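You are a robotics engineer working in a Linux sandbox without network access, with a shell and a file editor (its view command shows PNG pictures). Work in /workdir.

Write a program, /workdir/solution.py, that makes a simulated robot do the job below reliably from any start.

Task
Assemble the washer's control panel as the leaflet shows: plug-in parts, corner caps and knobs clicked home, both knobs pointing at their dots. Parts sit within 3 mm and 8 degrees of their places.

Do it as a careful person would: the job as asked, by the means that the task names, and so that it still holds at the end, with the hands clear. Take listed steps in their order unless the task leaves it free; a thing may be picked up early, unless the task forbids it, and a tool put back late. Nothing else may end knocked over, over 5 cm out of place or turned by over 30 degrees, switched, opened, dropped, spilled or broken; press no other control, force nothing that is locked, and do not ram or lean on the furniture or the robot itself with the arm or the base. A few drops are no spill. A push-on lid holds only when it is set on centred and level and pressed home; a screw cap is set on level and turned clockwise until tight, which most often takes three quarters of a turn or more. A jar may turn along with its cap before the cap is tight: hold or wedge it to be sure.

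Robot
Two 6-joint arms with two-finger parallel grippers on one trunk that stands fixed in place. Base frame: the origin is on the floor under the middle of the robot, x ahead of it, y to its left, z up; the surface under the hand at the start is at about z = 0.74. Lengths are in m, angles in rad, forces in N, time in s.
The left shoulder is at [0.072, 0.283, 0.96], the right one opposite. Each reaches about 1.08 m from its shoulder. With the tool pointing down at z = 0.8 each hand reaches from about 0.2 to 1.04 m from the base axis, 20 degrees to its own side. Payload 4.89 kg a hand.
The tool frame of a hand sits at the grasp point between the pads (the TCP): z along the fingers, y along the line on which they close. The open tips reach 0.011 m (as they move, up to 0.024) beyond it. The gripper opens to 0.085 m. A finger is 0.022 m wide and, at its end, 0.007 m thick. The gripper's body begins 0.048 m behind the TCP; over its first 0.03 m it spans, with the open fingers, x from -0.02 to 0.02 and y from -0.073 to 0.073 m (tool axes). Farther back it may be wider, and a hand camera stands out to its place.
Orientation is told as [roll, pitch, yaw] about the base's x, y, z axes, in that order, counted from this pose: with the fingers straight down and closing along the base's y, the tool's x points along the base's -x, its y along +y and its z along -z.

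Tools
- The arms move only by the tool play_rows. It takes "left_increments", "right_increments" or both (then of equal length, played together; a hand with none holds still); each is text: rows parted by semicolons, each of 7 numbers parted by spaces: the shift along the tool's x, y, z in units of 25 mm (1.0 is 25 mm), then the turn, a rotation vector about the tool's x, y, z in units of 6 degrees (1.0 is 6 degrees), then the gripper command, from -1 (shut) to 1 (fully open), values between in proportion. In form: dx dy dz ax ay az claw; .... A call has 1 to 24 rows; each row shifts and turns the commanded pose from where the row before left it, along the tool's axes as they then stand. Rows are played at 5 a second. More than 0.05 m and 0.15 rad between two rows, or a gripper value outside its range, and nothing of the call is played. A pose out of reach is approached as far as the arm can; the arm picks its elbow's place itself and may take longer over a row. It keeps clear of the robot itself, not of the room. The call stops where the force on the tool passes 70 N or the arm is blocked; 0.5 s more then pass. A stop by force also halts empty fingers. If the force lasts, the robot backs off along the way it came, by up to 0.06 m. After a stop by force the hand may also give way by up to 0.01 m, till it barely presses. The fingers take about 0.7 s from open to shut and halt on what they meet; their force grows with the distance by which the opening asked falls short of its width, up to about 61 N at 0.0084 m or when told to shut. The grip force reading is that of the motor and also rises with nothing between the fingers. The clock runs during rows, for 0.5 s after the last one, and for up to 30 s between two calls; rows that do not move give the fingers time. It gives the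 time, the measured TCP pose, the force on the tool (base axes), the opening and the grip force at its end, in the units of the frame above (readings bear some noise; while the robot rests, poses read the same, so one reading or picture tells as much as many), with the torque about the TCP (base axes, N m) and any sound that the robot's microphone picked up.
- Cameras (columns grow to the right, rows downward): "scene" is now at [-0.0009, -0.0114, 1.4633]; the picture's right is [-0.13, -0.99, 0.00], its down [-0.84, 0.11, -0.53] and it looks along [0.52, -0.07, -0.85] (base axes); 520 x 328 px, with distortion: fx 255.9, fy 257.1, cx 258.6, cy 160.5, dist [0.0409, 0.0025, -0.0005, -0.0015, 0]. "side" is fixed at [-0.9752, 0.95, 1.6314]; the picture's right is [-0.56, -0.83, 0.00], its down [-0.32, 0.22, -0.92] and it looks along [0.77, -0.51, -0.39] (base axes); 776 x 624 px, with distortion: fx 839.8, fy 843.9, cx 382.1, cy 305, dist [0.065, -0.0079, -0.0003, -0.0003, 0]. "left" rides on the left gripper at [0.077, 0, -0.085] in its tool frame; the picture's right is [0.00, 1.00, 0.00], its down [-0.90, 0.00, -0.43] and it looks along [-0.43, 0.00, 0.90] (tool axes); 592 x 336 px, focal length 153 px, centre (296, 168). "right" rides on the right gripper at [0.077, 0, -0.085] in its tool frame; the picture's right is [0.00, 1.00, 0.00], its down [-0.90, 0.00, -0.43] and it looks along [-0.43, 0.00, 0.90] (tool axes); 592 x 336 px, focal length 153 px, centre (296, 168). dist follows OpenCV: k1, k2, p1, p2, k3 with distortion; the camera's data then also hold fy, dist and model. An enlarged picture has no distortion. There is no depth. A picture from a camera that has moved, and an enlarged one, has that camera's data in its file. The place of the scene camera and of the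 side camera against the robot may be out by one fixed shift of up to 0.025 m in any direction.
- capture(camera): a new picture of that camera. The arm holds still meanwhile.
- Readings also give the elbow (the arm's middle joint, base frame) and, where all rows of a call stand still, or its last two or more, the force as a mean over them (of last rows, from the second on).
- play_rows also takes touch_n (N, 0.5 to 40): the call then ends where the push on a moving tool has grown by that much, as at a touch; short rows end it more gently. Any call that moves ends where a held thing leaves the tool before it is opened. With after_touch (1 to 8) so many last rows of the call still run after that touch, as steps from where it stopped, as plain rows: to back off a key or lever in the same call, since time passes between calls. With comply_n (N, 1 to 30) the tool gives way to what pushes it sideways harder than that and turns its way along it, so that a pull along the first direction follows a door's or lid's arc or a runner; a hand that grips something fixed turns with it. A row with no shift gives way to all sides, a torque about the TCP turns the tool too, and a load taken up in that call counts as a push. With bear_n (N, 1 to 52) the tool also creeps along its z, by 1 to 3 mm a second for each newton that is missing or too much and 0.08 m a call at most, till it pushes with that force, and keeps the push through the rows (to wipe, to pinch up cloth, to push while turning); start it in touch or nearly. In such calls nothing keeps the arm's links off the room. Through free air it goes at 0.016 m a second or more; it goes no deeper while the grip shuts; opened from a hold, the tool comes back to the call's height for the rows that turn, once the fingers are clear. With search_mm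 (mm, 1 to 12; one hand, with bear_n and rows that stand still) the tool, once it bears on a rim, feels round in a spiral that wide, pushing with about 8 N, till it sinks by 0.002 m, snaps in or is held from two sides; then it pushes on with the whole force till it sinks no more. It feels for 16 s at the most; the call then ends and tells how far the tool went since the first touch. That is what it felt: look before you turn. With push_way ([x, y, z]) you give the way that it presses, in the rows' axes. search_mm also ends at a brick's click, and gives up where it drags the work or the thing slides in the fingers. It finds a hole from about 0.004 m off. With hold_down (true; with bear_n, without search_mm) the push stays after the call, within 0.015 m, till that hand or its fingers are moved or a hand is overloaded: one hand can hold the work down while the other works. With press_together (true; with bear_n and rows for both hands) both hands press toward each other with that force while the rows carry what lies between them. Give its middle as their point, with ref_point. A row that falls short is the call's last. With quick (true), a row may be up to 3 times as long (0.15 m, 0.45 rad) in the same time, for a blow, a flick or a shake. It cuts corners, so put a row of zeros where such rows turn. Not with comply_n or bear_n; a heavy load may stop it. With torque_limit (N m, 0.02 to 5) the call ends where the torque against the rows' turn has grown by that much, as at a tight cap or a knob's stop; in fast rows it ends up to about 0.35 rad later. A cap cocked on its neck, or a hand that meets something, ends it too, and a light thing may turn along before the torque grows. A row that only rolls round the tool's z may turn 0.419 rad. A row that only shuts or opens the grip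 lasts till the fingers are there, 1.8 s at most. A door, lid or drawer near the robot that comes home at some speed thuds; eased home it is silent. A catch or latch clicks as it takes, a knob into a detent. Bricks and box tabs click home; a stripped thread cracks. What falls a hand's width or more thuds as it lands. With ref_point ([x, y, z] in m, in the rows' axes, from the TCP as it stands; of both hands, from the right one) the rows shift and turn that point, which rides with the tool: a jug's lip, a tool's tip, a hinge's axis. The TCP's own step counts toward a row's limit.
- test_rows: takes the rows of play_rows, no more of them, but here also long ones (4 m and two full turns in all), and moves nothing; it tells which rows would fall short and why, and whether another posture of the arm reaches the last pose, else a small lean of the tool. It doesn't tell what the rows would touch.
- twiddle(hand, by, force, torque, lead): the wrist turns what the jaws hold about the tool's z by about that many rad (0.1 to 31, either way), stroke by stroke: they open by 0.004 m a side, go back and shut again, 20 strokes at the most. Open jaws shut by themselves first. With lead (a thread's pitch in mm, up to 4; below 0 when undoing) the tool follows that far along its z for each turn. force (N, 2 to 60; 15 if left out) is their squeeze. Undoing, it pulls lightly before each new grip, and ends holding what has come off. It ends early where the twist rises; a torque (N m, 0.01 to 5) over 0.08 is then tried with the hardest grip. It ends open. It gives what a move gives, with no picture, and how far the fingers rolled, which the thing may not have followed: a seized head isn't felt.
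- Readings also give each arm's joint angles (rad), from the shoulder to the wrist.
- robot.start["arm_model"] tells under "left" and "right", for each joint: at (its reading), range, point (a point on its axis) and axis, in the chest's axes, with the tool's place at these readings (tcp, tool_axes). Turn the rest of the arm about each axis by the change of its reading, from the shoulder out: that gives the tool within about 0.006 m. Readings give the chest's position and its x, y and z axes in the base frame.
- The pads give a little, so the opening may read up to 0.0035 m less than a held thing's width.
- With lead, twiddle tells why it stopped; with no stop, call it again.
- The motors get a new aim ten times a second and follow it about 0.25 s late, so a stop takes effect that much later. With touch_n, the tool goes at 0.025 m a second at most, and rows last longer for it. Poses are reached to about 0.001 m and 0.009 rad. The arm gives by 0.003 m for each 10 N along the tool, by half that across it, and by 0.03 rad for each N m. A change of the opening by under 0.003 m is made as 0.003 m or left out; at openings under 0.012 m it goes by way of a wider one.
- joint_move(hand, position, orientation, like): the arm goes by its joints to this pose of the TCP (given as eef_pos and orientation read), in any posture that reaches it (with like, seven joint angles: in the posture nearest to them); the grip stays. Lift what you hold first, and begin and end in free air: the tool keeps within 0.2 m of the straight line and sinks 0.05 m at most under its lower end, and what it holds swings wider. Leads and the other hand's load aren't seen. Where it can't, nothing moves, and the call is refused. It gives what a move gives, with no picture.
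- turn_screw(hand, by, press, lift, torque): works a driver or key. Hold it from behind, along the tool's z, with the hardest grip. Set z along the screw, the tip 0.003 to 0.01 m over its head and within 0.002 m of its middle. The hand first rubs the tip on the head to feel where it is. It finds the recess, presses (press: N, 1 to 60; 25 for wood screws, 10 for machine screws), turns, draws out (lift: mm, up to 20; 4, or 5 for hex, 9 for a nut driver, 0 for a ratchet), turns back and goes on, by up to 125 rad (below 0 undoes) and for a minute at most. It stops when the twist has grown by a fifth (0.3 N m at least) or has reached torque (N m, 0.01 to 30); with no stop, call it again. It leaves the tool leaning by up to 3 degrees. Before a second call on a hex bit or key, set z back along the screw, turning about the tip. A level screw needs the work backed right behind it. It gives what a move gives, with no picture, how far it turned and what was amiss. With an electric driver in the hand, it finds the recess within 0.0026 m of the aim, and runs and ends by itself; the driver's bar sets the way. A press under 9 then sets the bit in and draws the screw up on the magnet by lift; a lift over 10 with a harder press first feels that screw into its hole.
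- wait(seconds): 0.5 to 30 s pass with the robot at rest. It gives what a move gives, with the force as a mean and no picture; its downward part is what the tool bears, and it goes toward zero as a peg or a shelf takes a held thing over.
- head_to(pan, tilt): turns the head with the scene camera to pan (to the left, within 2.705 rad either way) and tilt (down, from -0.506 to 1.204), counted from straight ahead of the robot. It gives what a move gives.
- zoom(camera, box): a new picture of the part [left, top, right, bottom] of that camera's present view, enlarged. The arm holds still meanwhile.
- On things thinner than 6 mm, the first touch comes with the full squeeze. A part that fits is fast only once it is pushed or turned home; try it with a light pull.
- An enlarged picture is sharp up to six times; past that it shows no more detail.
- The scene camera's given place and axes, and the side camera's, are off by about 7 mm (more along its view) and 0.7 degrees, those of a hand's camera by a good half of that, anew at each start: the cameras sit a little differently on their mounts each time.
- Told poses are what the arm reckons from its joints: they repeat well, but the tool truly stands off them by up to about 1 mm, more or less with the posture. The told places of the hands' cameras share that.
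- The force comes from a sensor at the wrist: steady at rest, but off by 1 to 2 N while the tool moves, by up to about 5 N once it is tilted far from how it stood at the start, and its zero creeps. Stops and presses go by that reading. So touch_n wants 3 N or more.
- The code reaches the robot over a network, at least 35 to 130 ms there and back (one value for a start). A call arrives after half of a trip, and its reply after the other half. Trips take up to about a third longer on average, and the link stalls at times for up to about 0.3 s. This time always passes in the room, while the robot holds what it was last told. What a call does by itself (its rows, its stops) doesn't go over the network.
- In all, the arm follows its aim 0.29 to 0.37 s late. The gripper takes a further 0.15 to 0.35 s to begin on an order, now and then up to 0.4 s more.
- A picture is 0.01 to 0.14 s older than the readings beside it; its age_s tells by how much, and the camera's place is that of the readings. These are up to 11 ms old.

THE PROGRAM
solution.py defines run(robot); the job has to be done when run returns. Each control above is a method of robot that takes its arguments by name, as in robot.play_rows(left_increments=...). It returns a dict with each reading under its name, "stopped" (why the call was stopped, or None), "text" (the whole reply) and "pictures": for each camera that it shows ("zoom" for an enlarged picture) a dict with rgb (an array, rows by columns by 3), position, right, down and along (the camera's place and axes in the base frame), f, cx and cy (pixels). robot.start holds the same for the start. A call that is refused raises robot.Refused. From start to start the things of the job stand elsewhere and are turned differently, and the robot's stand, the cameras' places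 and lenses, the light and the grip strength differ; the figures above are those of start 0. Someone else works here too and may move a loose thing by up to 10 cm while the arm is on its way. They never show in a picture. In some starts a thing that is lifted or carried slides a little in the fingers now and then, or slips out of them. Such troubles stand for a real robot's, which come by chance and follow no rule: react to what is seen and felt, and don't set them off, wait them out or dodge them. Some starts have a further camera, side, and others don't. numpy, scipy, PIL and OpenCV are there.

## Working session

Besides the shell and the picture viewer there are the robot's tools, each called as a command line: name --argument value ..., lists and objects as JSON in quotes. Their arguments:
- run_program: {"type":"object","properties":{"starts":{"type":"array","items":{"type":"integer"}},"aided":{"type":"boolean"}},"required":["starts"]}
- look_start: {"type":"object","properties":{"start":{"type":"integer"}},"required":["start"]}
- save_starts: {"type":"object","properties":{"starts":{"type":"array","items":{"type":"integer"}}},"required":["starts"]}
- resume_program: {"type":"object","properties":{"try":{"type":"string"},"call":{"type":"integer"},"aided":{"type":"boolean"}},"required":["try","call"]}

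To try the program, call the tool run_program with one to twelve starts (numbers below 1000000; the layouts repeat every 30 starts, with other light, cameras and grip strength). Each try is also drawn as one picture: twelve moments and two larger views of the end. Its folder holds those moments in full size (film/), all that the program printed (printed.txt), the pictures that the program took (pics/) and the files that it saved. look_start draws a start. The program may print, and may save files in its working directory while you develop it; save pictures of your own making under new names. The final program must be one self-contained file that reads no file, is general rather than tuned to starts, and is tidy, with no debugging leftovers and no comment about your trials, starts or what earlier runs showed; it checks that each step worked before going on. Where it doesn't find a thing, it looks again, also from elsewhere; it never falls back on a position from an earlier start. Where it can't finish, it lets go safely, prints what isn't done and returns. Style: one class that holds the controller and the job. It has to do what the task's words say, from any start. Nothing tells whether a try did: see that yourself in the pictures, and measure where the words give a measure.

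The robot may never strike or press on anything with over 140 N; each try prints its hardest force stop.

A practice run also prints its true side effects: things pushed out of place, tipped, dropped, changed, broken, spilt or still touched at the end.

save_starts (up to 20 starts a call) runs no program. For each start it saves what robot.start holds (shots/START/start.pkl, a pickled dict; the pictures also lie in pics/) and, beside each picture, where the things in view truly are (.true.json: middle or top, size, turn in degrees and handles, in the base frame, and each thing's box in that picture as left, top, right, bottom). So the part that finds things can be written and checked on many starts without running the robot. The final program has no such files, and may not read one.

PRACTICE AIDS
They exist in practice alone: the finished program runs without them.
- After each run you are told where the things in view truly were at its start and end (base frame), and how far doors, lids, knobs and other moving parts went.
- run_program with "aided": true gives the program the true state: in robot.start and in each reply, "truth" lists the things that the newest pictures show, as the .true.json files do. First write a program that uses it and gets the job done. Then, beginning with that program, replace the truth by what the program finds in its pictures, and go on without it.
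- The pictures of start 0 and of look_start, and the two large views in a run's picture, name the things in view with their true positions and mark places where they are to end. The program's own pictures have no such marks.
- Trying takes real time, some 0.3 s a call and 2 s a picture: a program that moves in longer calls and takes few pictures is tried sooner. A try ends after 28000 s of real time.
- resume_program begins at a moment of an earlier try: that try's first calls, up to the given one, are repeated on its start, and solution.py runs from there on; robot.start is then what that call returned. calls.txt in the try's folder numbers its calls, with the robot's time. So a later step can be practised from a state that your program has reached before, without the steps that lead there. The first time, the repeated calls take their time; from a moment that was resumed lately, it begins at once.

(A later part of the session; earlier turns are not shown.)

```bash
cd /workdir && cat src/p3_vision.py
```

```text
# ---------------------------------------------------------------- predicting what a camera sees


def project(view, points, camera=None):
    camera = view.camera if camera is None else camera
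    local = (points - camera[:3, 3]) @ camera[:3, :3]
    return local[..., :2] / np.maximum(local[..., 2:], 1e-3) * view.f + view.centre


def rays(view, pixels):
    pixels = np.asarray(pixels, float)
    return unit(np.concatenate([(pixels - view.centre) / view.f, np.ones(pixels.shape[:-1] + (1,))], -1)
                @ view.camera[:3, :3].T)


def on_plane(view, pixels, z):
    way, eye = rays(view, pixels), view.camera[:3, 3]
    return eye + way * ((z - eye[2]) / np.minimum(way[..., 2:], -1e-3))


def in_frame(view, pixels, margin=3):
    return ((pixels >= margin) & (pixels <= view.size - 1 - margin)).all(-1)


def span(body, eye, ways):
    """Where rays enter and leave a convex solid, and through which faces."""
    rate = ways @ body.normals.T
    rate[np.abs(rate) < 1e-9] = 1e-9
    reach = (body.offsets - body.normals @ eye) / rate
    entries, exits = np.where(rate < 0, reach, -np.inf), np.where(rate > 0, reach, np.inf)
    return entries.max(1), exits.min(1), entries.argmax(1), exits.argmin(1)


def cast(scene, eye, ways):
    """Distance, shaded colour and index in scene (-1: the table) of what each ray meets first."""
    depth = np.where(ways[:, 2] < -1e-3, (TABLE_Z - 0.5 * MM - eye[2]) / np.minimum(ways[:, 2], -1e-3), 9.0)
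    colour = np.tile(np.array(PAINT["table"], float), (len(ways), 1))
    owner = np.full(len(ways), -1)
    for index, (model, T) in enumerate(scene):
        start, local = apply(inverse(T), eye), ways @ T[:3, :3]
        for body in model:
            to_middle = body.middle - start
            near = np.flatnonzero(to_middle @ to_middle - (local @ to_middle) ** 2 < body.radius ** 2)
            if not len(near):
                continue
            enter, leave, face, _ = span(body, start, local[near])
            normal = body.normals[face]
            for hole in body.holes:
                first, last, _, wall = span(hole, start, local[near])
                within = (first <= enter + 1e-6) & (enter < last)
                enter = np.where(within, last + 2e-6, enter)
                normal[within] = -hole.normals[wall[within]]
            hit = (enter < leave) & (enter > 0) & (enter < depth[near])
            depth[near[hit]], owner[near[hit]] = enter[hit], index
            colour[near[hit]] = body.colour * (0.6 + 0.4 * (normal[hit] @ T[2, :3]))[:, None]
    return depth, colour, owner


def segments(body, eye):
    """The creases of a solid and, if it is round, the two lines of its outline."""
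    facing = body.normals[:-2] @ eye > body.offsets[:-2]
    upright = facing != np.roll(facing, 1) if body.smooth else np.ones(len(facing), bool)
    return (np.vstack([body.lower, body.upper, body.lower[upright]]),
            np.vstack([np.roll(body.lower, -1, 0), np.roll(body.upper, -1, 0), body.upper[upright]]))


def tones(rgb):
    """Colours as two hue values and a weak brightness value, so that shadows count for little."""
    mix = np.array([[0.71, -0.71, 0.0], [0.41, 0.41, -0.82], [0.2, 0.2, 0.2]], np.float32)
    return np.log(np.asarray(rgb, np.float32) + 10.0) @ mix.T


def outline(view, model, T, others=(), spacing=5.0):
    """Points on the model's visible edges, each with its direction in the picture and the contrast expected."""
    eye = view.camera[:3, 3]
    local_eye = apply(inverse(T), eye)
    lines = [segments(b, local_eye) for body in model for b in (body, *body.holes)]
    a, b = np.vstack([line[0] for line in lines]), np.vstack([line[1] for line in lines])
    run = project(view, apply(T, b)) - project(view, apply(T, a))
    length = np.minimum(np.linalg.norm(run, axis=1), 1500.0)
    ends = np.cumsum(length)
    marks = np.arange(spacing / 2, ends[-1], spacing)
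    k = np.searchsorted(ends, marks)
    points = b[k] + (a[k] - b[k]) * ((ends[k] - marks) / length[k])[:, None]
    pixels = project(view, apply(T, points))
    keep = in_frame(view, pixels)
    points, pixels, normals = points[keep], pixels[keep], unit(run[k[keep]])[:, ::-1] * (1, -1)
    depth, colour, owner = (x.reshape(3, len(points), *x.shape[1:]) for x in cast(
        [(model, T), view.fingers, *others], eye, rays(view, np.vstack([pixels, pixels - 1.5 * normals, pixels + 1.5 * normals]))))
    contrast = tones(colour[2]) - tones(colour[1])
    strength = np.linalg.norm(contrast, axis=1)
    distance = np.linalg.norm(apply(T, points) - eye, axis=1)
    keep = (depth[0] > distance - 0.4 * MM) & (strength > 0.1) & (owner == 0).any(0)
    keep &= ~((owner > 0) & (depth < distance - 3 * MM)).any(0)
    return Bag(view=view, points=points[keep], normals=normals[keep], contrast=unit(contrast[keep]),
               strength=strength[keep])


# ---------------------------------------------------------------- fitting models to pictures


def sample(image, pixels):
    pixels = np.asarray(pixels, np.float32)
    flat = pixels.reshape(-1, 2)
    rows = np.vstack([flat, np.zeros((-len(flat) % 256 + 256, 2), np.float32)]).reshape(-1, 256, 2)
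    values = cv2.remap(image, rows, None, cv2.INTER_LINEAR, borderMode=cv2.BORDER_REPLICATE)
    return values.reshape(-1, *image.shape[2:])[:len(flat)].reshape(*pixels.shape[:-1], *image.shape[2:])


def match(edges, T, reach):
    """Find each predicted edge point in the picture, within reach pixels across the edge."""
    view, steps = edges.view, np.arange(-reach - 3, reach + 4)
    pixels = project(view, apply(T, edges.points))
    across = pixels[:, None] + steps[:, None] * edges.normals[:, None]
    along = 1.5 * edges.normals[:, None, ::-1] * (1, -1)
    profile = sum(sample(view.smooth, across + side * along) for side in (-1, 0, 1)) / 3
    toned = tones(profile)
    score = np.einsum("nkc,nc->nk", toned[:, 4:] - toned[:, :-4], edges.contrast)[:, 1:-1]
    slope = np.linalg.norm(profile[:, 2:] - profile[:, :-2], axis=2)[:, 1:-1]
    before, peak, after = slope[:, :-2], slope[:, 1:-1], slope[:, 2:]
    score = np.where((peak >= before) & (peak > after), score / np.minimum(edges.strength, 0.6)[:, None], 0.0)
    best = (np.minimum(score, 0.8) * (1 - 0.4 * (steps[3:-3] / reach) ** 2)).argmax(1)
    rows = np.arange(len(best))
    before, peak, after = before[rows, best], peak[rows, best], after[rows, best]
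    offset = steps[3:-3][best] + np.clip((after - before) / (4 * peak - 2 * before - 2 * after + 1e-6), -0.5, 0.5)
    edges.found = pixels + offset[:, None] * edges.normals
    edges.weight = np.clip((score[rows, best] - 0.1) / 0.3, 0.0, 1.0)
    return edges


def misses(edges, T, camera=None):
    return ((project(edges.view, apply(T, edges.points), camera) - edges.found) * edges.normals).sum(1)


def solve(residuals, weight, leeway, scale):
    """Robust least squares from zero; leeway is how far each unknown is expected to be from it."""
    leeway = np.asarray(leeway, float)
    x, free = np.zeros(len(leeway)), np.flatnonzero(leeway > 0)
    for _ in range(2):
        r = residuals(x)
        J = np.array([(residuals(x + 1e-5 * np.eye(len(x))[i]) - r) / 1e-5 for i in free]).T
        step = np.zeros(len(free))
        for _ in range(6):
            w = weight / (1 + ((r + J @ step) / scale) ** 2) ** 2
            step = -np.linalg.solve(J.T @ (J * w[:, None]) + np.diag(leeway[free] ** -2),
                                    J.T @ (w * r) + x[free] * leeway[free] ** -2)
        x[free] += step
    return x


FLAT = (0.01, 0.01, 0, 0, 0, 0.2)


def fit(views, model, T, others=(), leeway=FLAT, reaches=(8, 4, 3), axes=np.eye(3)):
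    """Settle the model on its edges; gives its pose, the share of the edges that agree and their number."""
    def moved(x):
        return nudged(T, np.r_[axes @ x[:3], axes @ x[3:]])

    share, count = 0.0, 0
    for reach in reaches:
        sets = [match(e, T, reach) for e in (outline(v, model, T, others) for v in views) if len(e.points)]
        count = sum(len(e.points) for e in sets)
        if count < 12:
            return Bag(pose=T, share=0.0, count=count)
        weight = np.concatenate([e.weight for e in sets])
        T = moved(solve(lambda x: np.concatenate([misses(e, moved(x)) for e in sets]), weight, leeway, reach / 2))
        share = np.mean((np.abs(np.concatenate([misses(e, T) for e in sets])) < 1.3) * weight)
    return Bag(pose=T, share=share, count=count)


def sweep(view, model, poses, others=(), radius=0.01):
    """Slide the model over the table round each of the poses; gives (score, pose) for each, the best first."""
    pixel = np.linalg.norm(poses[0][:3, 3] - view.camera[:3, 3]) / view.f
    step = max(2.0 * pixel, radius / 12)
    toned = tones(cv2.GaussianBlur(view.rgb, (0, 0), 0.6 * step / pixel))
    slopes = [cv2.Sobel(toned, cv2.CV_32F, *order) * (0.3 * step / pixel) for order in ((1, 0), (0, 1))]
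    line = np.arange(-np.ceil(radius / step), np.ceil(radius / step) + 1) * step
    grid = np.array([(x, y, 0.0) for x in line for y in line])
    results = []
    for T in poses:
        edges = outline(view, model, T, others, spacing=6.0)
        if len(edges.points) < 10:
            results.append((0.0, T))
            continue
        some = slice(None, None, len(edges.points) // 250 + 1)
        pixels = project(view, apply(T, edges.points[some]) + grid[:, None])
        score = sum((sample(slope, pixels) * edges.contrast[some]).sum(2) * edges.normals[some, i]
                    for i, slope in enumerate(slopes))
        score = (np.clip(score / np.minimum(edges.strength[some], 0.6), -0.3, 1.0) * in_frame(view, pixels, 0)).mean(1)
        results.append((score.max(), shift(*grid[score.argmax()]) @ T))
    return sorted(results, key=lambda result: -result[0])


# ---------------------------------------------------------------- finding things on the table


def top_view(view, z, pixel=1.5 * MM, reach=0.45):
    """The picture laid out on a level plane: its colours, where they are valid, and each cell's place."""
    eye = view.camera[:3, 3]
    line = np.arange(-1, 1, pixel / min(reach, 1.2 * (eye[2] - z))) * min(reach, 1.2 * (eye[2] - z))
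    places = np.stack(np.meshgrid(eye[0] + line, eye[1] + line, [z], indexing="ij"), -1)[:, :, 0]
    pixels = project(view, places)
    return sample(view.smooth, pixels), in_frame(view, pixels, 1), places


def find_plate(view, thing, paint):
    """The board or the fascia, by the large patch of its colour."""
    colours, valid, places = top_view(view, TABLE_Z + 0.008, 3 * MM)
    toned = tones(colours)[..., :2]
    table, own = tones(PAINT["table"])[:2], tones(PAINT[paint])[:2]
    mask = valid & (np.linalg.norm(toned - own, axis=2) < np.linalg.norm(toned - table, axis=2))
    mask = cv2.morphologyEx(mask.astype(np.uint8), cv2.MORPH_CLOSE, np.ones((5, 5), np.uint8))
    count, labels = cv2.connectedComponents(cv2.morphologyEx(mask, cv2.MORPH_OPEN, np.ones((5, 5), np.uint8)))
    best = Bag(pose=None, share=0.0)
    for label in range(1, count):
        patch = places[labels == label][:, :2].astype(np.float32)
        (x, y), sides, heading = cv2.minAreaRect(patch)
        if 0.18 < max(sides) < 0.38 and 0.05 < min(sides) < 0.16:
            heading += 90 * (sides[0] < sides[1])
            poses = [shift(x, y, TABLE_Z) @ spin("z", heading + half + a) for half in (0, 180) for a in range(-6, 7, 2)]
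            for _, guess in sweep(view, thing.model, poses, radius=0.012 + abs(0.3 - max(sides)) / 2)[:3]:
                found = fit([view], thing.model, guess, reaches=(5, 3, 3))
                best = found if found.share > best.share and found.count > 100 else best
    return best


def find_leaflet(view, near):
    poses = [shift(*near) @ spin("z", heading) for heading in range(-114, -65, 6)]
    guess = sweep(view, LEAFLET.model, poses, radius=0.2)[0][1]
    guess = sweep(view, LEAFLET.model, [guess @ spin("z", a) for a in range(-6, 7, 2)], radius=0.03)[0][1]
    return fit([view], LEAFLET.model, guess, reaches=(8, 5, 3))


def blobs(view, scene):
    """What stands out from the table where the things of the scene do not hide it, and a test of whether a place
    was in plain view."""
    pixel = 1.5 * MM
    colours, valid, places = top_view(view, TABLE_Z + 0.012, pixel)
    eye, origin, hidden = view.camera[:3, 3], places[0, 0], np.zeros(valid.shape, np.uint8)
    for model, T in scene:
        for body in model:
            way = apply(T, np.vstack([body.lower, body.upper])) - eye
            shadow = (eye + way * (origin - eye)[2] / np.minimum(way[:, 2:], -0.02) - origin) / pixel
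            cv2.fillConvexPoly(hidden, cv2.convexHull(np.int32(shadow[:, 1::-1].round())), 1)
    plain = cv2.erode(np.uint8(valid), np.ones((25, 25), np.uint8), borderValue=0) & (1 - hidden)
    plain &= np.linalg.norm((places - eye)[..., :2], axis=2) < 0.72 * (eye - origin)[2]
    valid &= cv2.dilate(hidden, np.ones((5, 5), np.uint8)) == 0

    def in_view(place):
        return bool(plain[tuple(np.clip(np.int32((place - origin)[:2] / pixel), 0, np.array(plain.shape) - 1))])

    if valid.sum() < 500:
        return [], lambda place: False
    toned = tones(colours)
    toned -= np.median(toned[valid], axis=0)
    coarse = np.uint8(np.clip((toned * valid[..., None])[::2, ::2] * 100 + 128, 0, 255))
    ground = cv2.resize(cv2.medianBlur(coarse, 33), valid.shape[::-1]) / 100 - 1.28
    contrast = np.linalg.norm((toned - ground) * (1, 1, 0.5), axis=2) * valid
    mask = cv2.morphologyEx(np.uint8(contrast > 0.19), cv2.MORPH_CLOSE, np.ones((3, 3), np.uint8))
    count, labels, stats, _ = cv2.connectedComponentsWithStats(
        cv2.morphologyEx(mask, cv2.MORPH_OPEN, np.ones((3, 3), np.uint8)))
    found = []
    for label in range(1, count):
        if stats[label, 4] * pixel ** 2 > 90e-6 and stats[label, 2:4].max() * pixel < 0.12:
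            within = labels == label
            core = within & (contrast >= np.median(contrast[within]))
            rim = places[within & (cv2.erode(np.uint8(within), np.ones((3, 3), np.uint8)) == 0)][::3]
            found.append(Bag(place=places[within].mean(0), area=within.sum() * pixel ** 2,
                             tone=np.median(toned[core], axis=0) + tones(PAINT["table"]),
                             cloud=np.vstack([rim + z * UP for z in (-0.008, 0.006, 0.02)])))
    return [blob for blob in found if in_view(blob.place)], in_view


def usual_area(part):
    length, width, height = part.size
    return length * (width + height) * (0.59 if part.round else 0.78)


def unlikeness(blob, part):
    """How far a blob's colour and size are from a part's."""
    own = tones(PAINT[part.paint])
    leeway = 0.1 + 0.1 * np.linalg.norm(own[:2])
    return np.hypot(np.linalg.norm((blob.tone - own) / (leeway, leeway, 0.2)), np.log(blob.area / usual_area(part)) / 0.35)


def postures(view, part, place, others):
    """The ways in which the part may be resting at this place, the best fit first."""
    sides = [spin("x", 0), spin("x", 180), spin("x", 90)] + ([] if part.round else [spin("y", 90)])
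    fits = []
    for side in sides:
        standing = abs(side[2, 2]) > 0.5
        span_of_turns = 360 / len(part.turns) if standing else 360
        headings = [0] if span_of_turns < 45 else np.arange(0, span_of_turns, 10)
        guesses = sweep(view, part.model, [resting(part, spin("z", a) @ side, place) for a in headings], others, 0.014)
        tried = []
        for score, guess in guesses[:8]:
            if score > 0.6 * guesses[0][0] and all(np.trace(T[:3, :3].T @ guess[:3, :3]) < 2.7 for T in tried):
                tried.append(guess)
                fits.append(settle(view, part, guess, others))
    return sorted(fits, key=lambda found: -found.share)


def settle(view, part, T, others):
    """Fit a part that rests on the table near the pose T."""
    leeway = (0.01, 0.01, 0, 0, 0, 0.2 if len(part.turns) < 12 or abs(T[2, 2]) < 0.5 else 0)
    return fit([view], part.model, T, others, leeway, (9, 5, 3))


def faces(view, part, T):
    """Whether the camera has a good view of the part's top."""
    return unit(view.camera[:3, 3] - apply(T, (0, 0, part.size[2]))) @ T[:3, 2] > 0.38


def marked(view, part, T):
    """How much lighter the marks on the part's top look than the ground between them."""
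    light, dark = (np.median(tones(sample(view.smooth, project(view, apply(T, p))))[:, 2]) for p in part.marks)
    return light - dark
```

```bash
cd /workdir && cat src/p4_arm.py
```

```text
# ---------------------------------------------------------------- the arms and the room they take

UPPER_ARM, FOREARM, SIDESTEP, WRIST, HAND, LINK_RADIUS = 0.425, 0.392, 0.134, 0.1, 0.242, 0.05
DOWN = np.diag([-1.0, 1.0, -1.0, 1.0])
LENS = np.array([[0, -0.9029, -0.4299, 0.077], [1, 0, 0, 0], [0, -0.4299, 0.9029, -0.085], [0, 0, 0, 1]])
FRAME, FOCAL = np.array([592.0, 336.0]), 152.8
FULL_WIDTH = 0.0852
WIDE_SEARCH = dict(rows=(-0.3, -0.05, 0.2), columns=(-0.55, -0.18, 0.18, 0.55))


def tip_reach(width):
    """How far the fingertips stand beyond the TCP at this opening."""
    return np.sqrt(0.0575 ** 2 - (width / 2 - 0.0057) ** 2) - 0.0329


def hand_boxes(width):
    """The gripper as boxes in the tool frame: (low corner, high corner) for each."""
    h, t = width / 2 / MM, tip_reach(width) / MM
    finger = np.array([[-11, h, t - 37.5, 11, h + 7.5, t], [-7.5, h + 7.5, t - 37.5, 7.5, h + 13.5, t - 6],
                       [-20, h, t - 60, 20, min(h + 33, 73), t - 35]])
    other = finger[:, [0, 4, 2, 3, 1, 5]] * (1, -1, 1, 1, -1, 1)
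    body = [[-21, -73, -90, 21, 73, -42], [-38, -45, -145, 38, 45, -88], [30, -16, -135, 107, 16, -85],
            [-59, -17, -131, -30, 17, -82]]
    return np.vstack([finger, other, body]).reshape(-1, 2, 3) * MM


def lowest(boxes, T):
    """The height of the lowest corner of boxes that ride with T."""
    return T[2, 3] + (boxes * T[2, :3]).min(1).sum(1).min()


def finger_model(width):
    return [block(*box.mean(0)[:2], *box[:, 2], (box[1] - box[0])[:2], "finger") for box in hand_boxes(width)[:6] / MM]


def wrist_of(base, at, way):
    """For a tool at this place that points this way: the wrist's middle, the arm's heading, the way to the first
    wrist joint's side, and the way from that joint out to the wrist's middle."""
    wrist = at - HAND * way
    dx, dy = (wrist - base)[:2]
    pan = np.arctan2(dy, dx) + np.sign(base[1]) * np.arcsin(min(SIDESTEP / np.hypot(dx, dy), 1.0))
    ahead, left = np.array([np.cos(pan), np.sin(pan), 0.0]), np.array([-np.sin(pan), np.cos(pan), 0.0])
    return wrist, ahead, left * np.sign(base[1]), unit(np.cross(way, left))


def roll_of(base, T):
    """The angle of the last joint."""
    outward = wrist_of(base, T[:3, 3], T[:3, 2])[3]
    return np.arctan2(outward @ T[:3, 1], -outward @ T[:3, 0])


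def tool_pose(base, at, way, roll):
    T, outward = pose(at), wrist_of(base, at, way)[3]
    T[:3, :3] = np.c_[-outward, np.cross(outward, way), way]
    return T @ pose(turn=(0, 0, roll))


def links(base, T):
    """The forearm and the wrist as pairs of end points, or None where the arm cannot take this pose."""
    way = T[:3, 2]
    wrist, ahead, side, outward = wrist_of(base, T[:3, 3], way)
    joint = wrist - WRIST * outward
    out, up = (joint - base) @ ahead, (joint - base)[2]
    length = np.hypot(out, up)
    if out < 0.1 or not 0.17 < length < UPPER_ARM + FOREARM - 0.008:
        return None
    if abs(way @ side) > 0.9 or abs(roll_of(base, T)) > 2.98:
        return None
    lift = np.arctan2(up, out) + np.arccos((UPPER_ARM ** 2 + length ** 2 - FOREARM ** 2) / (2 * UPPER_ARM * length))
    chain = [base + UPPER_ARM * (np.cos(lift) * ahead + np.sin(lift) * UP), joint + SIDESTEP * side, joint, wrist,
             wrist + 0.1 * way]
    return np.array([chain[:-1], chain[1:]]).transpose(1, 0, 2)


def between(base, A, B, stride=0.045):
    """Tool poses from A (left out) to B, close enough for rows; the last joint never passes through its stop."""
    rolls = roll_of(base, A), roll_of(base, B)
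    count = max(1, int(np.ceil(np.linalg.norm(B[:3, 3] - A[:3, 3]) / stride)))
    while True:
        poses = [tool_pose(base, A[:3, 3] * (1 - s) + B[:3, 3] * s, unit(A[:3, 2] * (1 - s) + B[:3, 2] * s),
                           rolls[0] * (1 - s) + rolls[1] * s) for s in np.arange(1, count + 1) / count]
        cosine = min(np.trace(P[:3, :3].T @ Q[:3, :3]) / 2 - 0.5 for P, Q in zip([A] + poses, poses))
        turn = np.arccos(min(cosine, 1.0))
        if turn < 0.145 or count > 200:
            return poses
        count = int(count * turn / 0.14) + 1


def room(base, T, boxes, points):
    """The gap that the gripper's boxes and the arm keep to the points; below zero for a clash or out of reach."""
    chain = links(base, T)
    if chain is None or lowest(boxes, T) < TABLE_Z + 2 * MM:
        return -1.0
    gap = chain[..., 2].min() - LINK_RADIUS - TABLE_Z
    high = points[points[:, 2] > chain[..., 2].min() - LINK_RADIUS - 0.03]
    if len(high):
        run, to = chain[:, 1] - chain[:, 0], high[:, None] - chain[:, 0]
        along = np.clip((to * run).sum(2) / (run * run).sum(1), 0, 1)
        gap = min(gap, np.linalg.norm(to - along[..., None] * run, axis=2).min() - LINK_RADIUS)
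    local = (points - T[:3, 3]) @ T[:3, :3]
    local = local[((local > boxes[:, 0].min(0) - 0.03) & (local < boxes[:, 1].max(0) + 0.03)).all(1)][:, None]
    if len(local):
        outside = np.maximum(boxes[:, 0] - local, local - boxes[:, 1])
        gap = min(gap, (np.linalg.norm(np.maximum(outside, 0), axis=2) + np.minimum(outside.max(2), 0)).min())
    return min(gap, 0.03)


def grasps(part, T, tipping):
    """Ways to take a part that rests at T: from above or, tipping, at a slant that lets the hand give it a quarter
    turn towards upright. Each has the tool's pose, the width between the fingers and the part's turn afterwards."""
    level = T[:3, 0] if abs(T[2, 0]) < 0.5 else T[:3, 2]
    spot = shift(*middle_of(part, T)[:2], TABLE_Z) @ spin("z", np.degrees(np.arctan2(level[1], level[0])))
    drum = part.round and abs(T[2, 2]) > 0.5
    found = []
    for heading in range(0, 360, 30 if drum else 90):
        F = spot @ spin("z", heading)
        length, width, height = part.size if drum else np.abs(F[:3, :3].T @ T[:3, :3]).round() @ part.size
        back = shift(z=-tip_reach(min(width, FULL_WIDTH)))
        if width > 0.06 or (part.round and abs(F[:3, 1] @ T[:3, 2]) > 0.5):
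            continue
        if not tipping:
            found.append(Bag(tool=F @ shift(z=max(height - part.bite, 3 * MM)) @ DOWN @ back, width=width, after=T))
        elif T[2, 2] < -0.5 or F[:3, 0] @ T[:3, 2] > 0.5:
            for slant, roll in ((55, 0), (48, 0), (35, 180)):
                sine, cosine = np.sin(np.radians(slant)), np.cos(np.radians(slant))
                tip = shift(max(0.011 * cosine + 3 * MM - length / 2, -3 * MM), 0,
                            max(0.011 * sine + 3 * MM, height / 2 - 3 * MM))
                found.append(Bag(tool=F @ tip @ spin("y", slant) @ DOWN @ spin("z", roll) @ back, width=width,
                                 after=F @ spin("y", -90) @ inverse(F) @ T))
    return found
```

```bash
cd /workdir && cat src/p5_control.py
```

```text
class PanelAssembler:
    """Assembles the control panel, by the hand cameras and the wrist's force."""

    def __init__(self, robot):
        self.robot, self.now = robot, robot.start
        chest = np.array(self.now["chest position"])
        self.base = {hand: chest + self.now["arm_model"][hand]["point"][0] for hand in ("left", "right")}
        self.aim = {hand: self.tool(hand) for hand in self.base}
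        self.opening = {hand: FULL_WIDTH for hand in self.base}
        self.mount = {hand: np.eye(4) for hand in self.base}
        self.cruise = TABLE_Z + 0.27  # the height that all of a travelling hand stays above
        self.board = self.leaflet = self.fascia = self.load = self.active = None
        self.seated, self.loose, self.clicked = [], [], False

    # ------------------------------------------------------------ moving

    def tool(self, hand):
        T = pose(self.now[hand + "_eef_pos"])
        T[:3, :3] = Rotation.from_euler("xyz", self.now[hand + "_orientation"]).as_matrix()
        return T @ DOWN

    def play(self, hand, poses, **options):
        """Lead the tool through the poses; gives why it stopped early, or None."""
        claw = 2 * self.opening[hand] / FULL_WIDTH - 1
        for first in range(0, len(poses), 24):
            rows = []
            for T in poses[first:first + 24]:
                step, self.aim[hand] = inverse(self.aim[hand]) @ T, T
                row = (*step[:3, 3] / 0.025, *turn_of(step) / np.radians(6), claw)
                rows.append(" ".join(f"{value:.6f}" for value in row))
            self.now = self.robot.play_rows(**{hand + "_increments": ";".join(rows)}, **options)
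            self.clicked |= "snap" in self.now.get("heard", "")
            if self.now.get('heard') or self.now['stopped']: log('    ~', self.now.get('heard'), (self.now['stopped'] or '')[:110].replace('the force on the tool changed by as much as was asked; the commanded pose now li', 'TOUCH'))
            if self.now["stopped"]:
                return self.now["stopped"]
        return None

    def move(self, hand, *stations):
        """Go through free air from station to station, and make sure of the last one."""
        for _ in range(3):
            legs = zip((self.aim[hand], *stations), stations)
            poses = [T for A, B in legs for T in between(self.base[hand], A, B)]
            stopped = self.play(hand, poses + poses[-1:])
            there, stations = self.tool(hand), stations[-1:]
            miss, twist = np.abs(there - poses[-1])[:3, 3].max(), np.linalg.norm(turn_of(inverse(there) @ poses[-1]))
            if not stopped and miss < 1.5 * MM and twist < 0.015:
                return
            self.aim[hand] = there
            if stopped or miss > 0.02:
                break
        if stopped or miss > 3 * MM or twist > 0.04:
            raise RuntimeError(f"the {hand} arm did not get there ({stopped or 'it fell short'})")

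    def trim(self, hand, goal, held=np.eye(4)):
        """Bring what is held to the goal as nearly as the arm's smallest steps allow."""
        steps = np.repeat([MM, np.radians(0.5)], 3)
        for _ in range(3):
            T = self.tool(hand) @ held
            error = np.r_[goal[:3, 3] - T[:3, 3], turn_of(goal @ inverse(T))] / steps
            if (np.abs(error) < (0.58, 0.58, 0.9, 0.9, 0.9, 0.65)).all():
                return
            if self.play(hand, [nudged(self.aim[hand], error.round() * steps)] * 2):
                raise RuntimeError(f"the {hand} arm was stopped ({self.now['stopped']})")

    def lower(self, hand, depth, force=4.0, stride=4 * MM):
        """Sink straight down by this much at most, until the push has grown by force; says whether it has."""
        start, count = self.aim[hand], int(np.ceil(depth / stride))
        stopped = self.play(hand, [shift(z=-depth * (i + 1) / count) @ start for i in range(count)], touch_n=force)
        if stopped:
            self.aim[hand] = shift(z=self.tool(hand)[2, 3] - start[2, 3]) @ start
        return bool(stopped)

    def outfit(self, hand):
        """The boxes of a gripper and of what it holds."""
        if not self.load or self.load.hand != hand:
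            return hand_boxes(self.opening[hand])
        corners = apply(self.load.held, self.load.kind.cloud)
        return np.vstack([hand_boxes(self.load.width), [[corners.min(0), corners.max(0)]]])

    def route(self, hand, start, goal):
        """Stations that lead up, across and down to the goal clear of everything, or None."""
        base, boxes, points = self.base[hand], self.outfit(hand), self.obstacles()
        for height in self.cruise + np.array([0.0, 0.04, 0.1, 0.17, 0.24]):
            A, B = (shift(z=max(0.0, height - lowest(boxes, T))) @ T for T in (start, goal))
            straight = between(base, A, B)
            for bend in (0.0, -0.1, 0.1, -0.2):
                M = shift(bend) @ straight[len(straight) // 2]
                path = between(base, A, M) + between(base, M, B) if bend else straight
                if all(lowest(boxes, T) > self.cruise - 0.01 and room(base, T, boxes, points) > 0.01 for T in path):
                    return [A, M, B, goal] if bend else [A, B, goal]
        return None

    def travel(self, hand, goal):
        self.park("left" if hand == "right" else "right")
        self.active = hand
        stations = self.route(hand, self.aim[hand], goal)
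        if not stations:
            raise RuntimeError(f"the {hand} arm has no clear way")
        self.move(hand, *stations)

    def park(self, hand):
        base = self.base[hand]
        rest = tool_pose(base, np.array([0.4, base[1] * 1.2, TABLE_Z + 0.33]), -UP, 0.0)
        if np.linalg.norm(self.aim[hand][:3, 3] - rest[:3, 3]) > 0.02:
            self.move(hand, *self.route(hand, self.aim[hand], rest) or [rest])

    def grip(self, hand, width):
        self.opening[hand] = min(width, FULL_WIDTH)
        self.play(hand, [self.aim[hand]] * 2)
        return self.now[hand + "_grip_width"]

    # ------------------------------------------------------------ looking

    def look(self, hand, point=None, radius=0.02):
        """An enlarged picture round a point or, without one, of all that the fingers leave free."""
        box = np.array([127.0, 0.0, 465.0, 192.0])
        if point is not None:
            x, y, depth = apply(inverse(self.tool(hand) @ LENS @ self.mount[hand]), point)
            half = FRAME / 2 * np.clip(2 * FOCAL * radius / depth / FRAME[1], 1 / 6, 0.9)
            middle = np.clip(FRAME / 2 + FOCAL * np.array([x, y]) / depth, half, FRAME - half)
            box = np.r_[middle - half, middle + half]
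        shot = self.robot.zoom(camera=hand, box=[float(edge) for edge in box])["pictures"]["zoom"]
        told, rgb = pose(shot["position"]), shot["rgb"].astype(np.float32)
        told[:3, :3] = Rotation.from_matrix(np.c_[shot["right"], shot["down"], shot["along"]]).as_matrix()
        tool = told @ inverse(LENS)
        return Bag(camera=told @ self.mount[hand], tool=tool, f=shot["f"], size=np.array(rgb.shape[1::-1]),
                   centre=np.array([shot["cx"], shot["cy"]]) - 0.5, rgb=rgb, smooth=cv2.GaussianBlur(rgb, (0, 0), 0.8),
                   fingers=(finger_model(self.now[hand + "_grip_width"]), tool))

    def stand_over(self, hand, point, distance, headings, angles=(10, 25), lean=0):
        """Bring the camera to where it sees the point from this far; of the headings the first that will do."""
        base, boxes, points = self.base[hand], self.outfit(hand), self.obstacles()
        for heading in headings:
            for angle in np.radians(angles):
                sight = LENS[:3, 3] + distance * np.array([-np.sin(angle), 0, np.cos(angle)])
                T = shift(*point) @ spin("z", heading) @ spin("y", lean) @ DOWN @ shift(*-sight)
                if room(base, T, boxes, points) > 0.015 and self.route(hand, self.aim[hand], T):
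                    self.travel(hand, T)
                    return True
        return False

    def scene(self):
        """The models of the things whose poses are known."""
        placed = [(BOARD, self.board), (LEAFLET, self.leaflet), (FASCIA, self.fascia)]
        placed += [(done.kind, self.board @ done.seat) for done in self.seated]
        return [(thing, T) for thing, T in placed if T is not None]

    def models(self):
        return [(thing.model, T) for thing, T in self.scene()]

    def obstacles(self):
        points = [np.zeros((1, 3))] + [apply(T, thing.cloud) for thing, T in self.scene()]
        if self.leaflet is not None:
            points.append(BACKDROP + (self.leaflet[0, 3] + 0.22, 0, TABLE_Z))
        return np.vstack(points + [blob.cloud for blob in self.loose])

    def hands_for(self, place):
        """Both hands, the one better placed for it first."""
        def strain(hand):
            away = np.linalg.norm((place - self.base[hand])[:2])
            return away + 10 * max(0.34 - away, 0.0) - 0.1 * (hand == self.active)
        return sorted(self.base, key=strain)

    def overlook(self, place, height=0.42):
        """Bring a camera over the place, looking away from the robot as that shows no glare; gives its hand."""
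        for hand in self.hands_for(place):
            if self.stand_over(hand, place, height, (0, -30, 30, -60, 60, -100, 100), angles=(12, 24, 33)):
                return hand
        return None

    def find_board(self):
        for x, y in ((0.52, 0.0), (0.78, 0.0), (0.35, 0.0), (0.55, -0.3), (0.55, 0.3)):
            hand = self.overlook(np.array([x, y, TABLE_Z]), 0.45)
            found = hand and find_plate(self.look(hand), BOARD, "pcb")
            if found and found.share > 0.4:
                self.board = found.pose
                return
        raise RuntimeError("the control board was not found")

    def find_leaflet(self):
        for beyond, aside in ((0.15, 0.0), (0.22, -0.15), (0.22, 0.15)):
            place = self.board[:3, 3] + (beyond, aside, 0)
            hand = self.overlook(place, 0.47)
            found = hand and find_leaflet(self.look(hand), place + (0.05, 0, 0))
            if found and found.share > 0.55 and found.count > 45:
                self.leaflet, self.cruise = found.pose, TABLE_Z + 0.08
                return
        self.cruise = TABLE_Z + 0.08

    def calibrate(self, hand):
        """Learn how the camera sits on its mount, from views of the board from all sides."""
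        sightings = []
        for heading, lean in ((-150, 0), (-75, 0), (0, -20), (75, 0), (150, 0)):
            if self.stand_over(hand, self.board[:3, 3], 0.26, (heading, heading + 20, heading - 20), lean=lean):
                view = self.look(hand)
                guess = sweep(view, BOARD.model, [self.board @ spin("z", a) for a in (-2, 0, 2)], radius=0.02)[0][1]
                found = fit([view], BOARD.model, guess, leeway=(0.01,) * 3 + (0.02,) * 3, reaches=(6, 4, 3))
                if found.share > 0.35:
                    sightings.append((view, found.pose))
        if len(sightings) < 3:
            raise RuntimeError(f"the {hand} camera did not see the board well")
        for scale in (20.0, 1.5, 1.0):
            sets = [match(outline(view, BOARD.model, T), T, 3) for view, T in sightings]

            def residuals(x):
                board, change = nudged(self.board, x[:6]), pose(x[6:9], x[9:])
                return np.concatenate([misses(edges, board, edges.view.camera @ change) for edges in sets])

            x = solve(residuals, np.concatenate([edges.weight for edges in sets]), FLAT + (0.01,) * 6, scale)
            self.board, change = nudged(self.board, x[:6]), pose(x[6:9], x[9:])
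            self.mount[hand] = self.mount[hand] @ change
            for view, _ in sightings:
                view.camera = view.camera @ change
            sightings = [(view, self.board) for view, _ in sightings]

    def scan(self, hand):
        """Bring what is known of the loose things up to date, as far as the camera sees from here."""
        view = self.look(hand)
        if self.fascia is None and not any(done.kind is FASCIA for done in self.seated):
            found = find_plate(view, FASCIA, "navy")
            self.fascia = found.pose if found.share > 0.55 else None
        seen, in_view = blobs(view, [view.fingers, *self.models()])
        self.loose = seen + [old for old in self.loose if not in_view(old.place)
                             and all(np.linalg.norm(old.place - new.place) > 0.015 for new in seen)]

    def survey(self, rows=(-0.2, 0.08), columns=(-0.37, 0.0, 0.37)):
        order = 1 if self.active == "right" else -1
        for index, aside in enumerate(columns[::order]):
            for beyond in rows[::(-1) ** index]:
                hand = self.overlook(self.board[:3, 3] + (beyond, aside, 0))
                if hand:
                    self.scan(hand)
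```

```bash
cd /workdir && cat src/p6_job.py dev/hooks.py dev/r3.py dv.py
```

```text
    # ------------------------------------------------------------ finding a part

    def likeliest(self, part, refuted):
        """The blob that is most like the part."""
        def doubt(blob):
            return unlikeness(blob, part) + 3 * sum(np.linalg.norm(blob.place - place) < 0.015 for place in refuted)
        best = min(self.loose, key=doubt, default=None)
        return best if best and doubt(best) < 4.5 else None

    def find_fascia(self):
        for searches in ({}, WIDE_SEARCH, None):
            hand = self.fascia is not None and self.overlook(self.fascia[:3, 3], 0.34)
            self.fascia = None
            if hand:
                self.scan(hand)
            if self.fascia is not None:
                T, self.fascia = self.fascia, None
                return T
            if searches is not None:
                self.survey(**searches)
        raise RuntimeError("it was not found")

    def find(self, part):
        """The pose in which a part of this kind rests on the table, seen from close by."""
        if part is FASCIA:
            return self.find_fascia()
        refuted = []
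        for searches in ({}, WIDE_SEARCH, None):
            for _ in range(4):
                expected = self.likeliest(part, refuted)
                hand = expected and self.overlook(expected.place, 0.22)
                if not hand:
                    break
                self.scan(hand)
                blob = self.likeliest(part, refuted)
                if blob and np.linalg.norm(blob.place - expected.place) < 0.04:
                    T = self.examine(hand, part, blob.place)
                    if T is not None:
                        self.loose = [other for other in self.loose if other is not blob]
                        return T
                    refuted.append(blob.place)
            if searches is not None:
                self.survey(**searches)
        raise RuntimeError("it was not found")

    def examine(self, hand, part, place):
        """How the part rests at this place; None if what is there does not look like it."""
        views = [self.look(hand, place, 0.02 + part.size.max() / 2)]
        fits = postures(views[0], part, place, self.models())
        log('examine', part.name, views[0].n, [(round(float(f.share), 2), np.round(f.pose[:3, 2], 1).tolist()) for f in fits[:4]])
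        fits = [found for found in fits if found.share > max(0.4, 0.7 * fits[0].share)]
        for found in fits:
            if not part.marks:
                return found.pose
            if found.pose[2, 2] < -0.5:
                continue
            view = next((view for view in views if faces(view, part, found.pose)), None)
            heading = np.degrees(np.arctan2(*-found.pose[1::-1, 2]))
            if not view and self.stand_over(hand, middle_of(part, found.pose), 0.2, heading + np.array([0, 25, -25]),
                                            angles=(33,)):
                view = self.look(hand, middle_of(part, found.pose), 0.02 + part.size.max() / 2)
                views.append(view)
            if view:
                again = settle(view, part, found.pose, self.models())
                log('  mark', view.n, round(float(again.share), 2), round(float(marked(view, part, again.pose)), 3))
                if again.share > 0.35 and marked(view, part, again.pose) > 0.08:
                    return again.pose
        return next((found.pose for found in fits[:2] if found.pose[2, 2] < -0.5), None)

    # ------------------------------------------------------------ planning

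    def ease(self, hand, tool, width, points):
        """How well a hand can stand at this pose with this opening; below zero if it cannot."""
        near = points[np.linalg.norm(points - tool[:3, 3], axis=1) < 0.6]
        gap = room(self.base[hand], tool, hand_boxes(width), near)
        if gap < 1.5 * MM:
            return -1.0
        return min(gap, 7 * MM) + (3 - abs(roll_of(self.base[hand], tool))) * 0.2 * MM

    def transfer(self, part, T, tipping, goals):
        """The easiest way to take the part from T to one of the goals, which are given for each grasp; or None."""
        best, points = None, self.obstacles()
        for rank, hand in enumerate(self.hands_for(T[:3, 3])):
            for grasp in grasps(part, T, tipping):
                held = inverse(grasp.tool) @ T
                first = self.ease(hand, grasp.tool, grasp.width + 0.014, points)
                for goal, cost in goals(grasp) if first > 0 else ():
                    cost += rank * 2 * MM + grasp.width / 50
                    if best and first + min(first, 7.6 * MM) - cost <= best.score:
                        continue
                    last = self.ease(hand, goal @ inverse(held), grasp.width + 0.007, points)
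                    score = min(first, last) + (first + last) / 2 - cost
                    if last > 0 and (not best or score > best.score):
                        best = Bag(hand=hand, kind=part, start=T, held=held, width=grasp.width, goal=goal, score=score)
        return best

    def free_spots(self, near, seat):
        """Clear places on the table, from which an arm can also reach the seat; the nearest first."""
        known = [apply(T, thing.cloud) for thing, T in self.scene() if thing is not LEAFLET] + [near]
        known += [blob.place for blob in self.loose
                  if any(unlikeness(blob, part) < 1.6 for part in KINDS if part.paint not in ("black", "grey"))]
        hull = cv2.convexHull(np.float32(np.vstack(known)[:, :2]))
        line = np.arange(-0.5, 0.5, 0.02)
        spots = np.array([near[:2] + (x, y) for x in line for y in line])
        spots = spots[[cv2.pointPolygonTest(hull, tuple(spot), True) > -0.01 for spot in spots]]
        clear = cKDTree(self.obstacles()[:, :2]).query(spots)[0]
        chosen = []
        for i in np.argsort(np.linalg.norm(spots - near[:2], axis=1) - 6 * np.minimum(clear, 0.07)):
            reach = [np.linalg.norm([spots[i], seat[:2]] - base[:2], axis=1) for base in self.base.values()]
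            if clear[i] > 0.04 and any(0.36 < spot < 0.82 and far < 0.895 for spot, far in reach) and all(
                    np.linalg.norm(spots[i] - spot) > 0.05 for spot in chosen):
                chosen.append(spots[i])
        return chosen[:12]

    def plan(self, part, T, seat):
        """The next move of a part: into its seat if it stands upright, else a quarter turn on the table, and where
        neither can be done from where it is, to a better place."""
        target = self.board @ seat
        if T[2, 2] > 0.5:
            move = self.transfer(part, T, False, lambda grasp: [(target @ turn, 0.0) for turn in part.turns])
            if move:
                move.seat = inverse(self.board) @ move.goal
                return move
        spots = self.free_spots(middle_of(part, T), target[:3, 3])

        def on_table(grasp):
            return [(resting(part, spin("z", heading) @ grasp.after, spot), rank * 0.3 * MM)
                    for rank, spot in enumerate(spots) for heading in range(0, 360, 30)]

        move = T[2, 2] < 0.5 and self.transfer(part, T, True, on_table)
        if not move:
            points = self.obstacles()
            goals = [(goal, cost) for goal, cost in on_table(Bag(after=T))
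                     if np.linalg.norm((goal - T)[:3]) > 0.03 and any(
                         self.ease(hand, grasp.tool, grasp.width + 0.014, points) > 6 * MM
                         for grasp in grasps(part, goal, T[2, 2] < 0.5) for hand in self.base)]
            move = self.transfer(part, T, False, lambda grasp: goals)
        if not move:
            raise RuntimeError("no arm can take it from where it is")
        move.seat = None
        return move

    # ------------------------------------------------------------ handling

    def pick(self, move):
        """Take the part, after a last look from just above it."""
        hand, part = move.hand, move.kind
        self.opening[hand] = move.width + 0.014
        above = shift(z=0.035)
        self.travel(hand, above @ move.start @ inverse(move.held))
        view = self.look(hand, middle_of(part, move.start), 0.012 + part.radius)
        found = settle(view, part, move.start, self.models())
        log('pick', view.n, round(float(found.share), 2), found.count, show(inverse(move.start) @ found.pose))
        if found.share < 0.35:
            raise RuntimeError("it is no longer where it was")
        self.move(hand, above @ found.pose @ inverse(move.held))
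        self.trim(hand, above @ found.pose, move.held)
        if self.lower(hand, 0.035):
            raise RuntimeError("the fingers met something on their way down")
        move.held = inverse(self.tool(hand)) @ found.pose
        move.held[1, 3] -= middle_of(part, move.held)[1]
        width = self.grip(hand, 0.0)
        log('gripped', width, self.now[hand + '_grasp_force'], self.now[hand + '_contact_force'])
        if not -4.5 * MM < width - move.width < 2 * MM:
            raise RuntimeError("the fingers did not close on it")
        self.load = move

    def let_go(self, by=0.007):
        hand, self.load, width = self.load.hand, None, self.load.width
        self.grip(hand, width + by)

    def put_down(self):
        move = self.load
        self.travel(move.hand, shift(z=0.02) @ move.goal @ inverse(move.held))
        touched = self.lower(move.hand, 0.024, 3.0)
        log('put', touched, show(inverse(move.goal) @ self.tool(move.hand) @ move.held), self.now[move.hand + '_grip_width'], self.now[move.hand + '_contact_force'])
        if not touched:
            raise RuntimeError("it did not meet the table")
        self.let_go(0.01)
        self.move(move.hand, shift(z=0.04) @ self.aim[move.hand])
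        place = middle_of(move.kind, move.goal)
        self.loose.append(Bag(place=place, cloud=apply(move.goal, move.kind.cloud), tone=tones(PAINT[move.kind.paint]),
                              area=usual_area(move.kind)))

    def sight_board(self, view):
        """Measure the board afresh."""
        others = [(done.kind.model, self.board @ done.seat) for done in self.seated]
        others += [(self.load.kind.model, view.tool @ self.load.held)] if self.load else []
        found = fit([view], BOARD.model, self.board, others, FLAT, (8, 4, 3))
        log('board', view.n, round(float(found.share), 2), found.count, show(inverse(self.board) @ found.pose))
        if found.share < 0.3:
            raise RuntimeError("the board is no longer where it was")
        self.board = found.pose

    def sight_load(self, view):
        """Measure how the part sits in the fingers."""
        move, part = self.load, self.load.kind
        twist = 0.03 if len(part.turns) < 12 else 0.0
        found = fit([view], part.model, view.tool @ move.held, self.models(),
                    (0.003, 0.001, 0, 0.005, 0.02, twist), (12, 6, 3), view.tool[:3, :3])
        free = fit([view], part.model, found.pose, self.models(), (0.003, 0.001, 0.01, 0.005, 0.02, twist), (3, 3), view.tool[:3, :3])
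        log('load', view.n, round(float(found.share), 2), found.count, show(inverse(move.held) @ inverse(view.tool) @ found.pose), 'free z %.2f %.1f' % (free.share, (free.pose - found.pose)[2, 3] * 1000))
        move.held = inverse(view.tool) @ found.pose

    def insert(self):
        """Bring the part over its seat, line it up by sight and press it home."""
        move = self.load
        hand, part = move.hand, move.kind

        def over(height):
            return shift(z=height) @ self.board @ move.seat

        def height():
            return (self.tool(hand) @ move.held - over(0))[2, 3]

        high = max(self.cruise - over(0)[2, 3], part.mouth + 0.02)
        aside = 1.7 * max(self.outfit(hand)[-1, 1, 0] - 0.016, 0.0)
        self.travel(hand, over(high) @ inverse(move.held) @ shift(-aside))
        self.sight_load(self.look(hand, middle_of(part, self.tool(hand) @ move.held), part.radius + 0.008))
        self.sight_board(self.look(hand, over(0)[:3, 3], max(part.radius, 0.07)))
        if aside:
            self.move(hand, over(high) @ inverse(move.held))
        for attempt in range(4):
            hover = part.mouth + 0.008
            self.move(hand, over(hover) @ inverse(move.held))
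            view = self.look(hand, over(hover / 2)[:3, 3], part.radius + 0.02)
            self.sight_load(view)
            if part is not FASCIA:
                self.sight_board(view)
            self.trim(hand, over(hover), move.held)
            log('hover', show(inverse(over(0)) @ self.tool(hand) @ move.held))
            self.clicked = False
            for force, stride in ((4, 3), (12, 2), (22, 2), (32, 2), (40, 4)):
                self.lower(hand, height() + 0.003 + force * 0.6 * MM, force, stride * MM)
                log('  push', force, show(inverse(over(0)) @ self.tool(hand) @ move.held), self.now[hand + '_contact_force'], self.now[hand + '_grip_width'])
                if self.clicked or (part is FASCIA and height() < 1.5 * MM):
                    self.let_go()
                    self.move(hand, shift(z=0.04) @ self.aim[hand])
                    self.seated.append(Bag(kind=part, seat=move.seat))
                    view = self.look(hand, over(0)[:3, 3], part.radius + 0.025)
                    self.sight_board(view)
                    found = fit([view], part.model, over(0), self.models()[:-1], (0.001, 0.001, 0.005, 0.02, 0.02, 0.05))
                    log('seen', view.n, found.share, show(inverse(over(0)) @ found.pose))
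                    return
                if force >= 12 and height() > part.mouth - 2.5 * MM:
                    break
        raise RuntimeError("it would not go home")


# ---- development hooks (never part of the final program)
import pickle, sys, time, traceback
_look = PanelAssembler.look
_count = [0]
def _saving_look(self, hand, *a, **k):
    view = _look(self, hand, *a, **k)
    view.n = _count[0]
    caller = '/'.join(f.name for f in traceback.extract_stack()[-4:-1])
    pickle.dump(dict(rgb=view.rgb.astype(np.uint8), camera=view.camera, tool=view.tool, f=view.f, centre=view.centre, hand=hand,
                     width=self.now[hand + '_grip_width'], tag=caller, board=self.board, leaflet=self.leaflet, clock=self.now['clock'],
                     load=self.load and (self.load.kind.name, self.load.held), seated=[(p.kind.name, p.seat) for p in self.seated]),
                open('v%03d.pkl' % _count[0], 'wb'))
    _count[0] += 1
    return view
PanelAssembler.look = _saving_look
def show(T):
    return '%s %s' % (np.round(T[:3, 3] * 1000, 1), np.round(np.degrees(turn_of(T)), 1))
_job = [None]
_init = PanelAssembler.__init__
def _init2(self, robot):
    _job[0] = self; _init(self, robot)
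PanelAssembler.__init__ = _init2
def log(*a):
    with open('log.txt', 'a') as f: print('%6.1f' % _job[0].now['clock'], *a, file=f)
def run(robot):
    job = PanelAssembler(robot)
    job.find_board(); job.find_leaflet()
    for hand in ('right', 'left'):
        job.calibrate(hand); log(hand, 'board', show(job.board), 'mount', show(job.mount[hand]))
    job.survey()
    log('fascia', show(job.fascia), 'leaflet', show(job.leaflet))
    for part in KINDS:
        for seat in part.seats:
            for attempt in range(4):
                try:
                    T = job.find(part)
                    t = time.time(); move = job.plan(part, T, seat)
                    log('PLAN', part.name, move.hand, show(T), '->', show(move.goal), 'score %.1f' % (move.score * 1000), 'w', move.width, 'cpu %.1f' % (time.time() - t))
                    job.pick(move)
                    if move.seat is None: job.put_down()
                    else: job.insert(); break
                except RuntimeError as e:
                    log('TROUBLE', e); print(e)
                    if job.load: return
                    job.move(job.active, shift(z=0.05) @ job.aim[job.active])
    job.park(job.active)
# offline helpers
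import sys, pickle, glob
exec(open('/workdir/src/p1_shapes.py').read())
import os
if os.path.exists('/workdir/src/p2_models.py'): exec(open('/workdir/src/p2_models.py').read())
exec(open('/workdir/src/p3_vision.py').read())
exec(open('/workdir/src/p4_arm.py').read())
from pk import load, show
from mont import mont
def mkview(p, mount=np.zeros(6), gain=1.0):
    C=np.eye(4); C[:3,:3]=Rotation.from_matrix(np.array([p['right'],p['down'],p['along']]).T).as_matrix(); C[:3,3]=p['position']
    rgb=p['rgb'].astype(np.float32)*np.float32(gain)
    return Bag(fingers=([],np.eye(4)),tool=C@inverse(LENS),told=C,camera=C@pose(mount[:3],mount[3:6]),f=p['f'],centre=np.array([p['cx'],p['cy']])-0.5,rgb=rgb,smooth=cv2.GaussianBlur(rgb,(0,0),0.8),size=np.array(rgb.shape[1::-1]))
def draw(view, items, k=2, gain=1.3):
    im=cv2.resize(np.clip(view.rgb[...,::-1]*gain,0,255).astype(np.uint8),None,fx=k,fy=k,interpolation=cv2.INTER_CUBIC)
    for model,T,others in items:
        e=outline(view,model,T,others,4.0)
        if not len(e.points): continue
        match(e,T,3); ok=(np.abs(misses(e,T))<1.3)&(e.weight>0.5)
        for p,o in zip(project(view,apply(T,e.points)),ok):
            cv2.circle(im,tuple(np.int32(((p+0.5)*k-0.5)*16)),14,(0,255,0) if o else (255,0,255),-1,cv2.LINE_AA,4)
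    return im
def views(run, start=None):
    out=[]
    for f in sorted(glob.glob(f'/workdir/runs/{run}_start{start if start is not None else "*"}/v[0-9]*.pkl')):
        d=pickle.load(open(f,'rb')); rgb=d.pop('rgb').astype(np.float32)
        out.append(Bag(**d,rgb=rgb,smooth=cv2.GaussianBlur(rgb,(0,0),0.8),size=np.array(rgb.shape[1::-1]),fingers=(finger_model(d['width']),d['tool']),n=int(f[-7:-4]),file=f))
    return out
def bgr(v,gain=1.0,text=None):
    im=np.clip(v.rgb[...,::-1]*gain,0,255).astype(np.uint8).copy()
    cv2.putText(im,text or f"{v.n} {v.hand[0]} {v.tag[-30:]}",(3,14),0,0.5,(0,255,255),1); return im
KIND={k.name:k for k in KINDS}
def showT(T): return '%s %s' % (np.round(T[:3, 3] * 1000, 1), np.round(np.degrees(turn_of(T)), 1))
```

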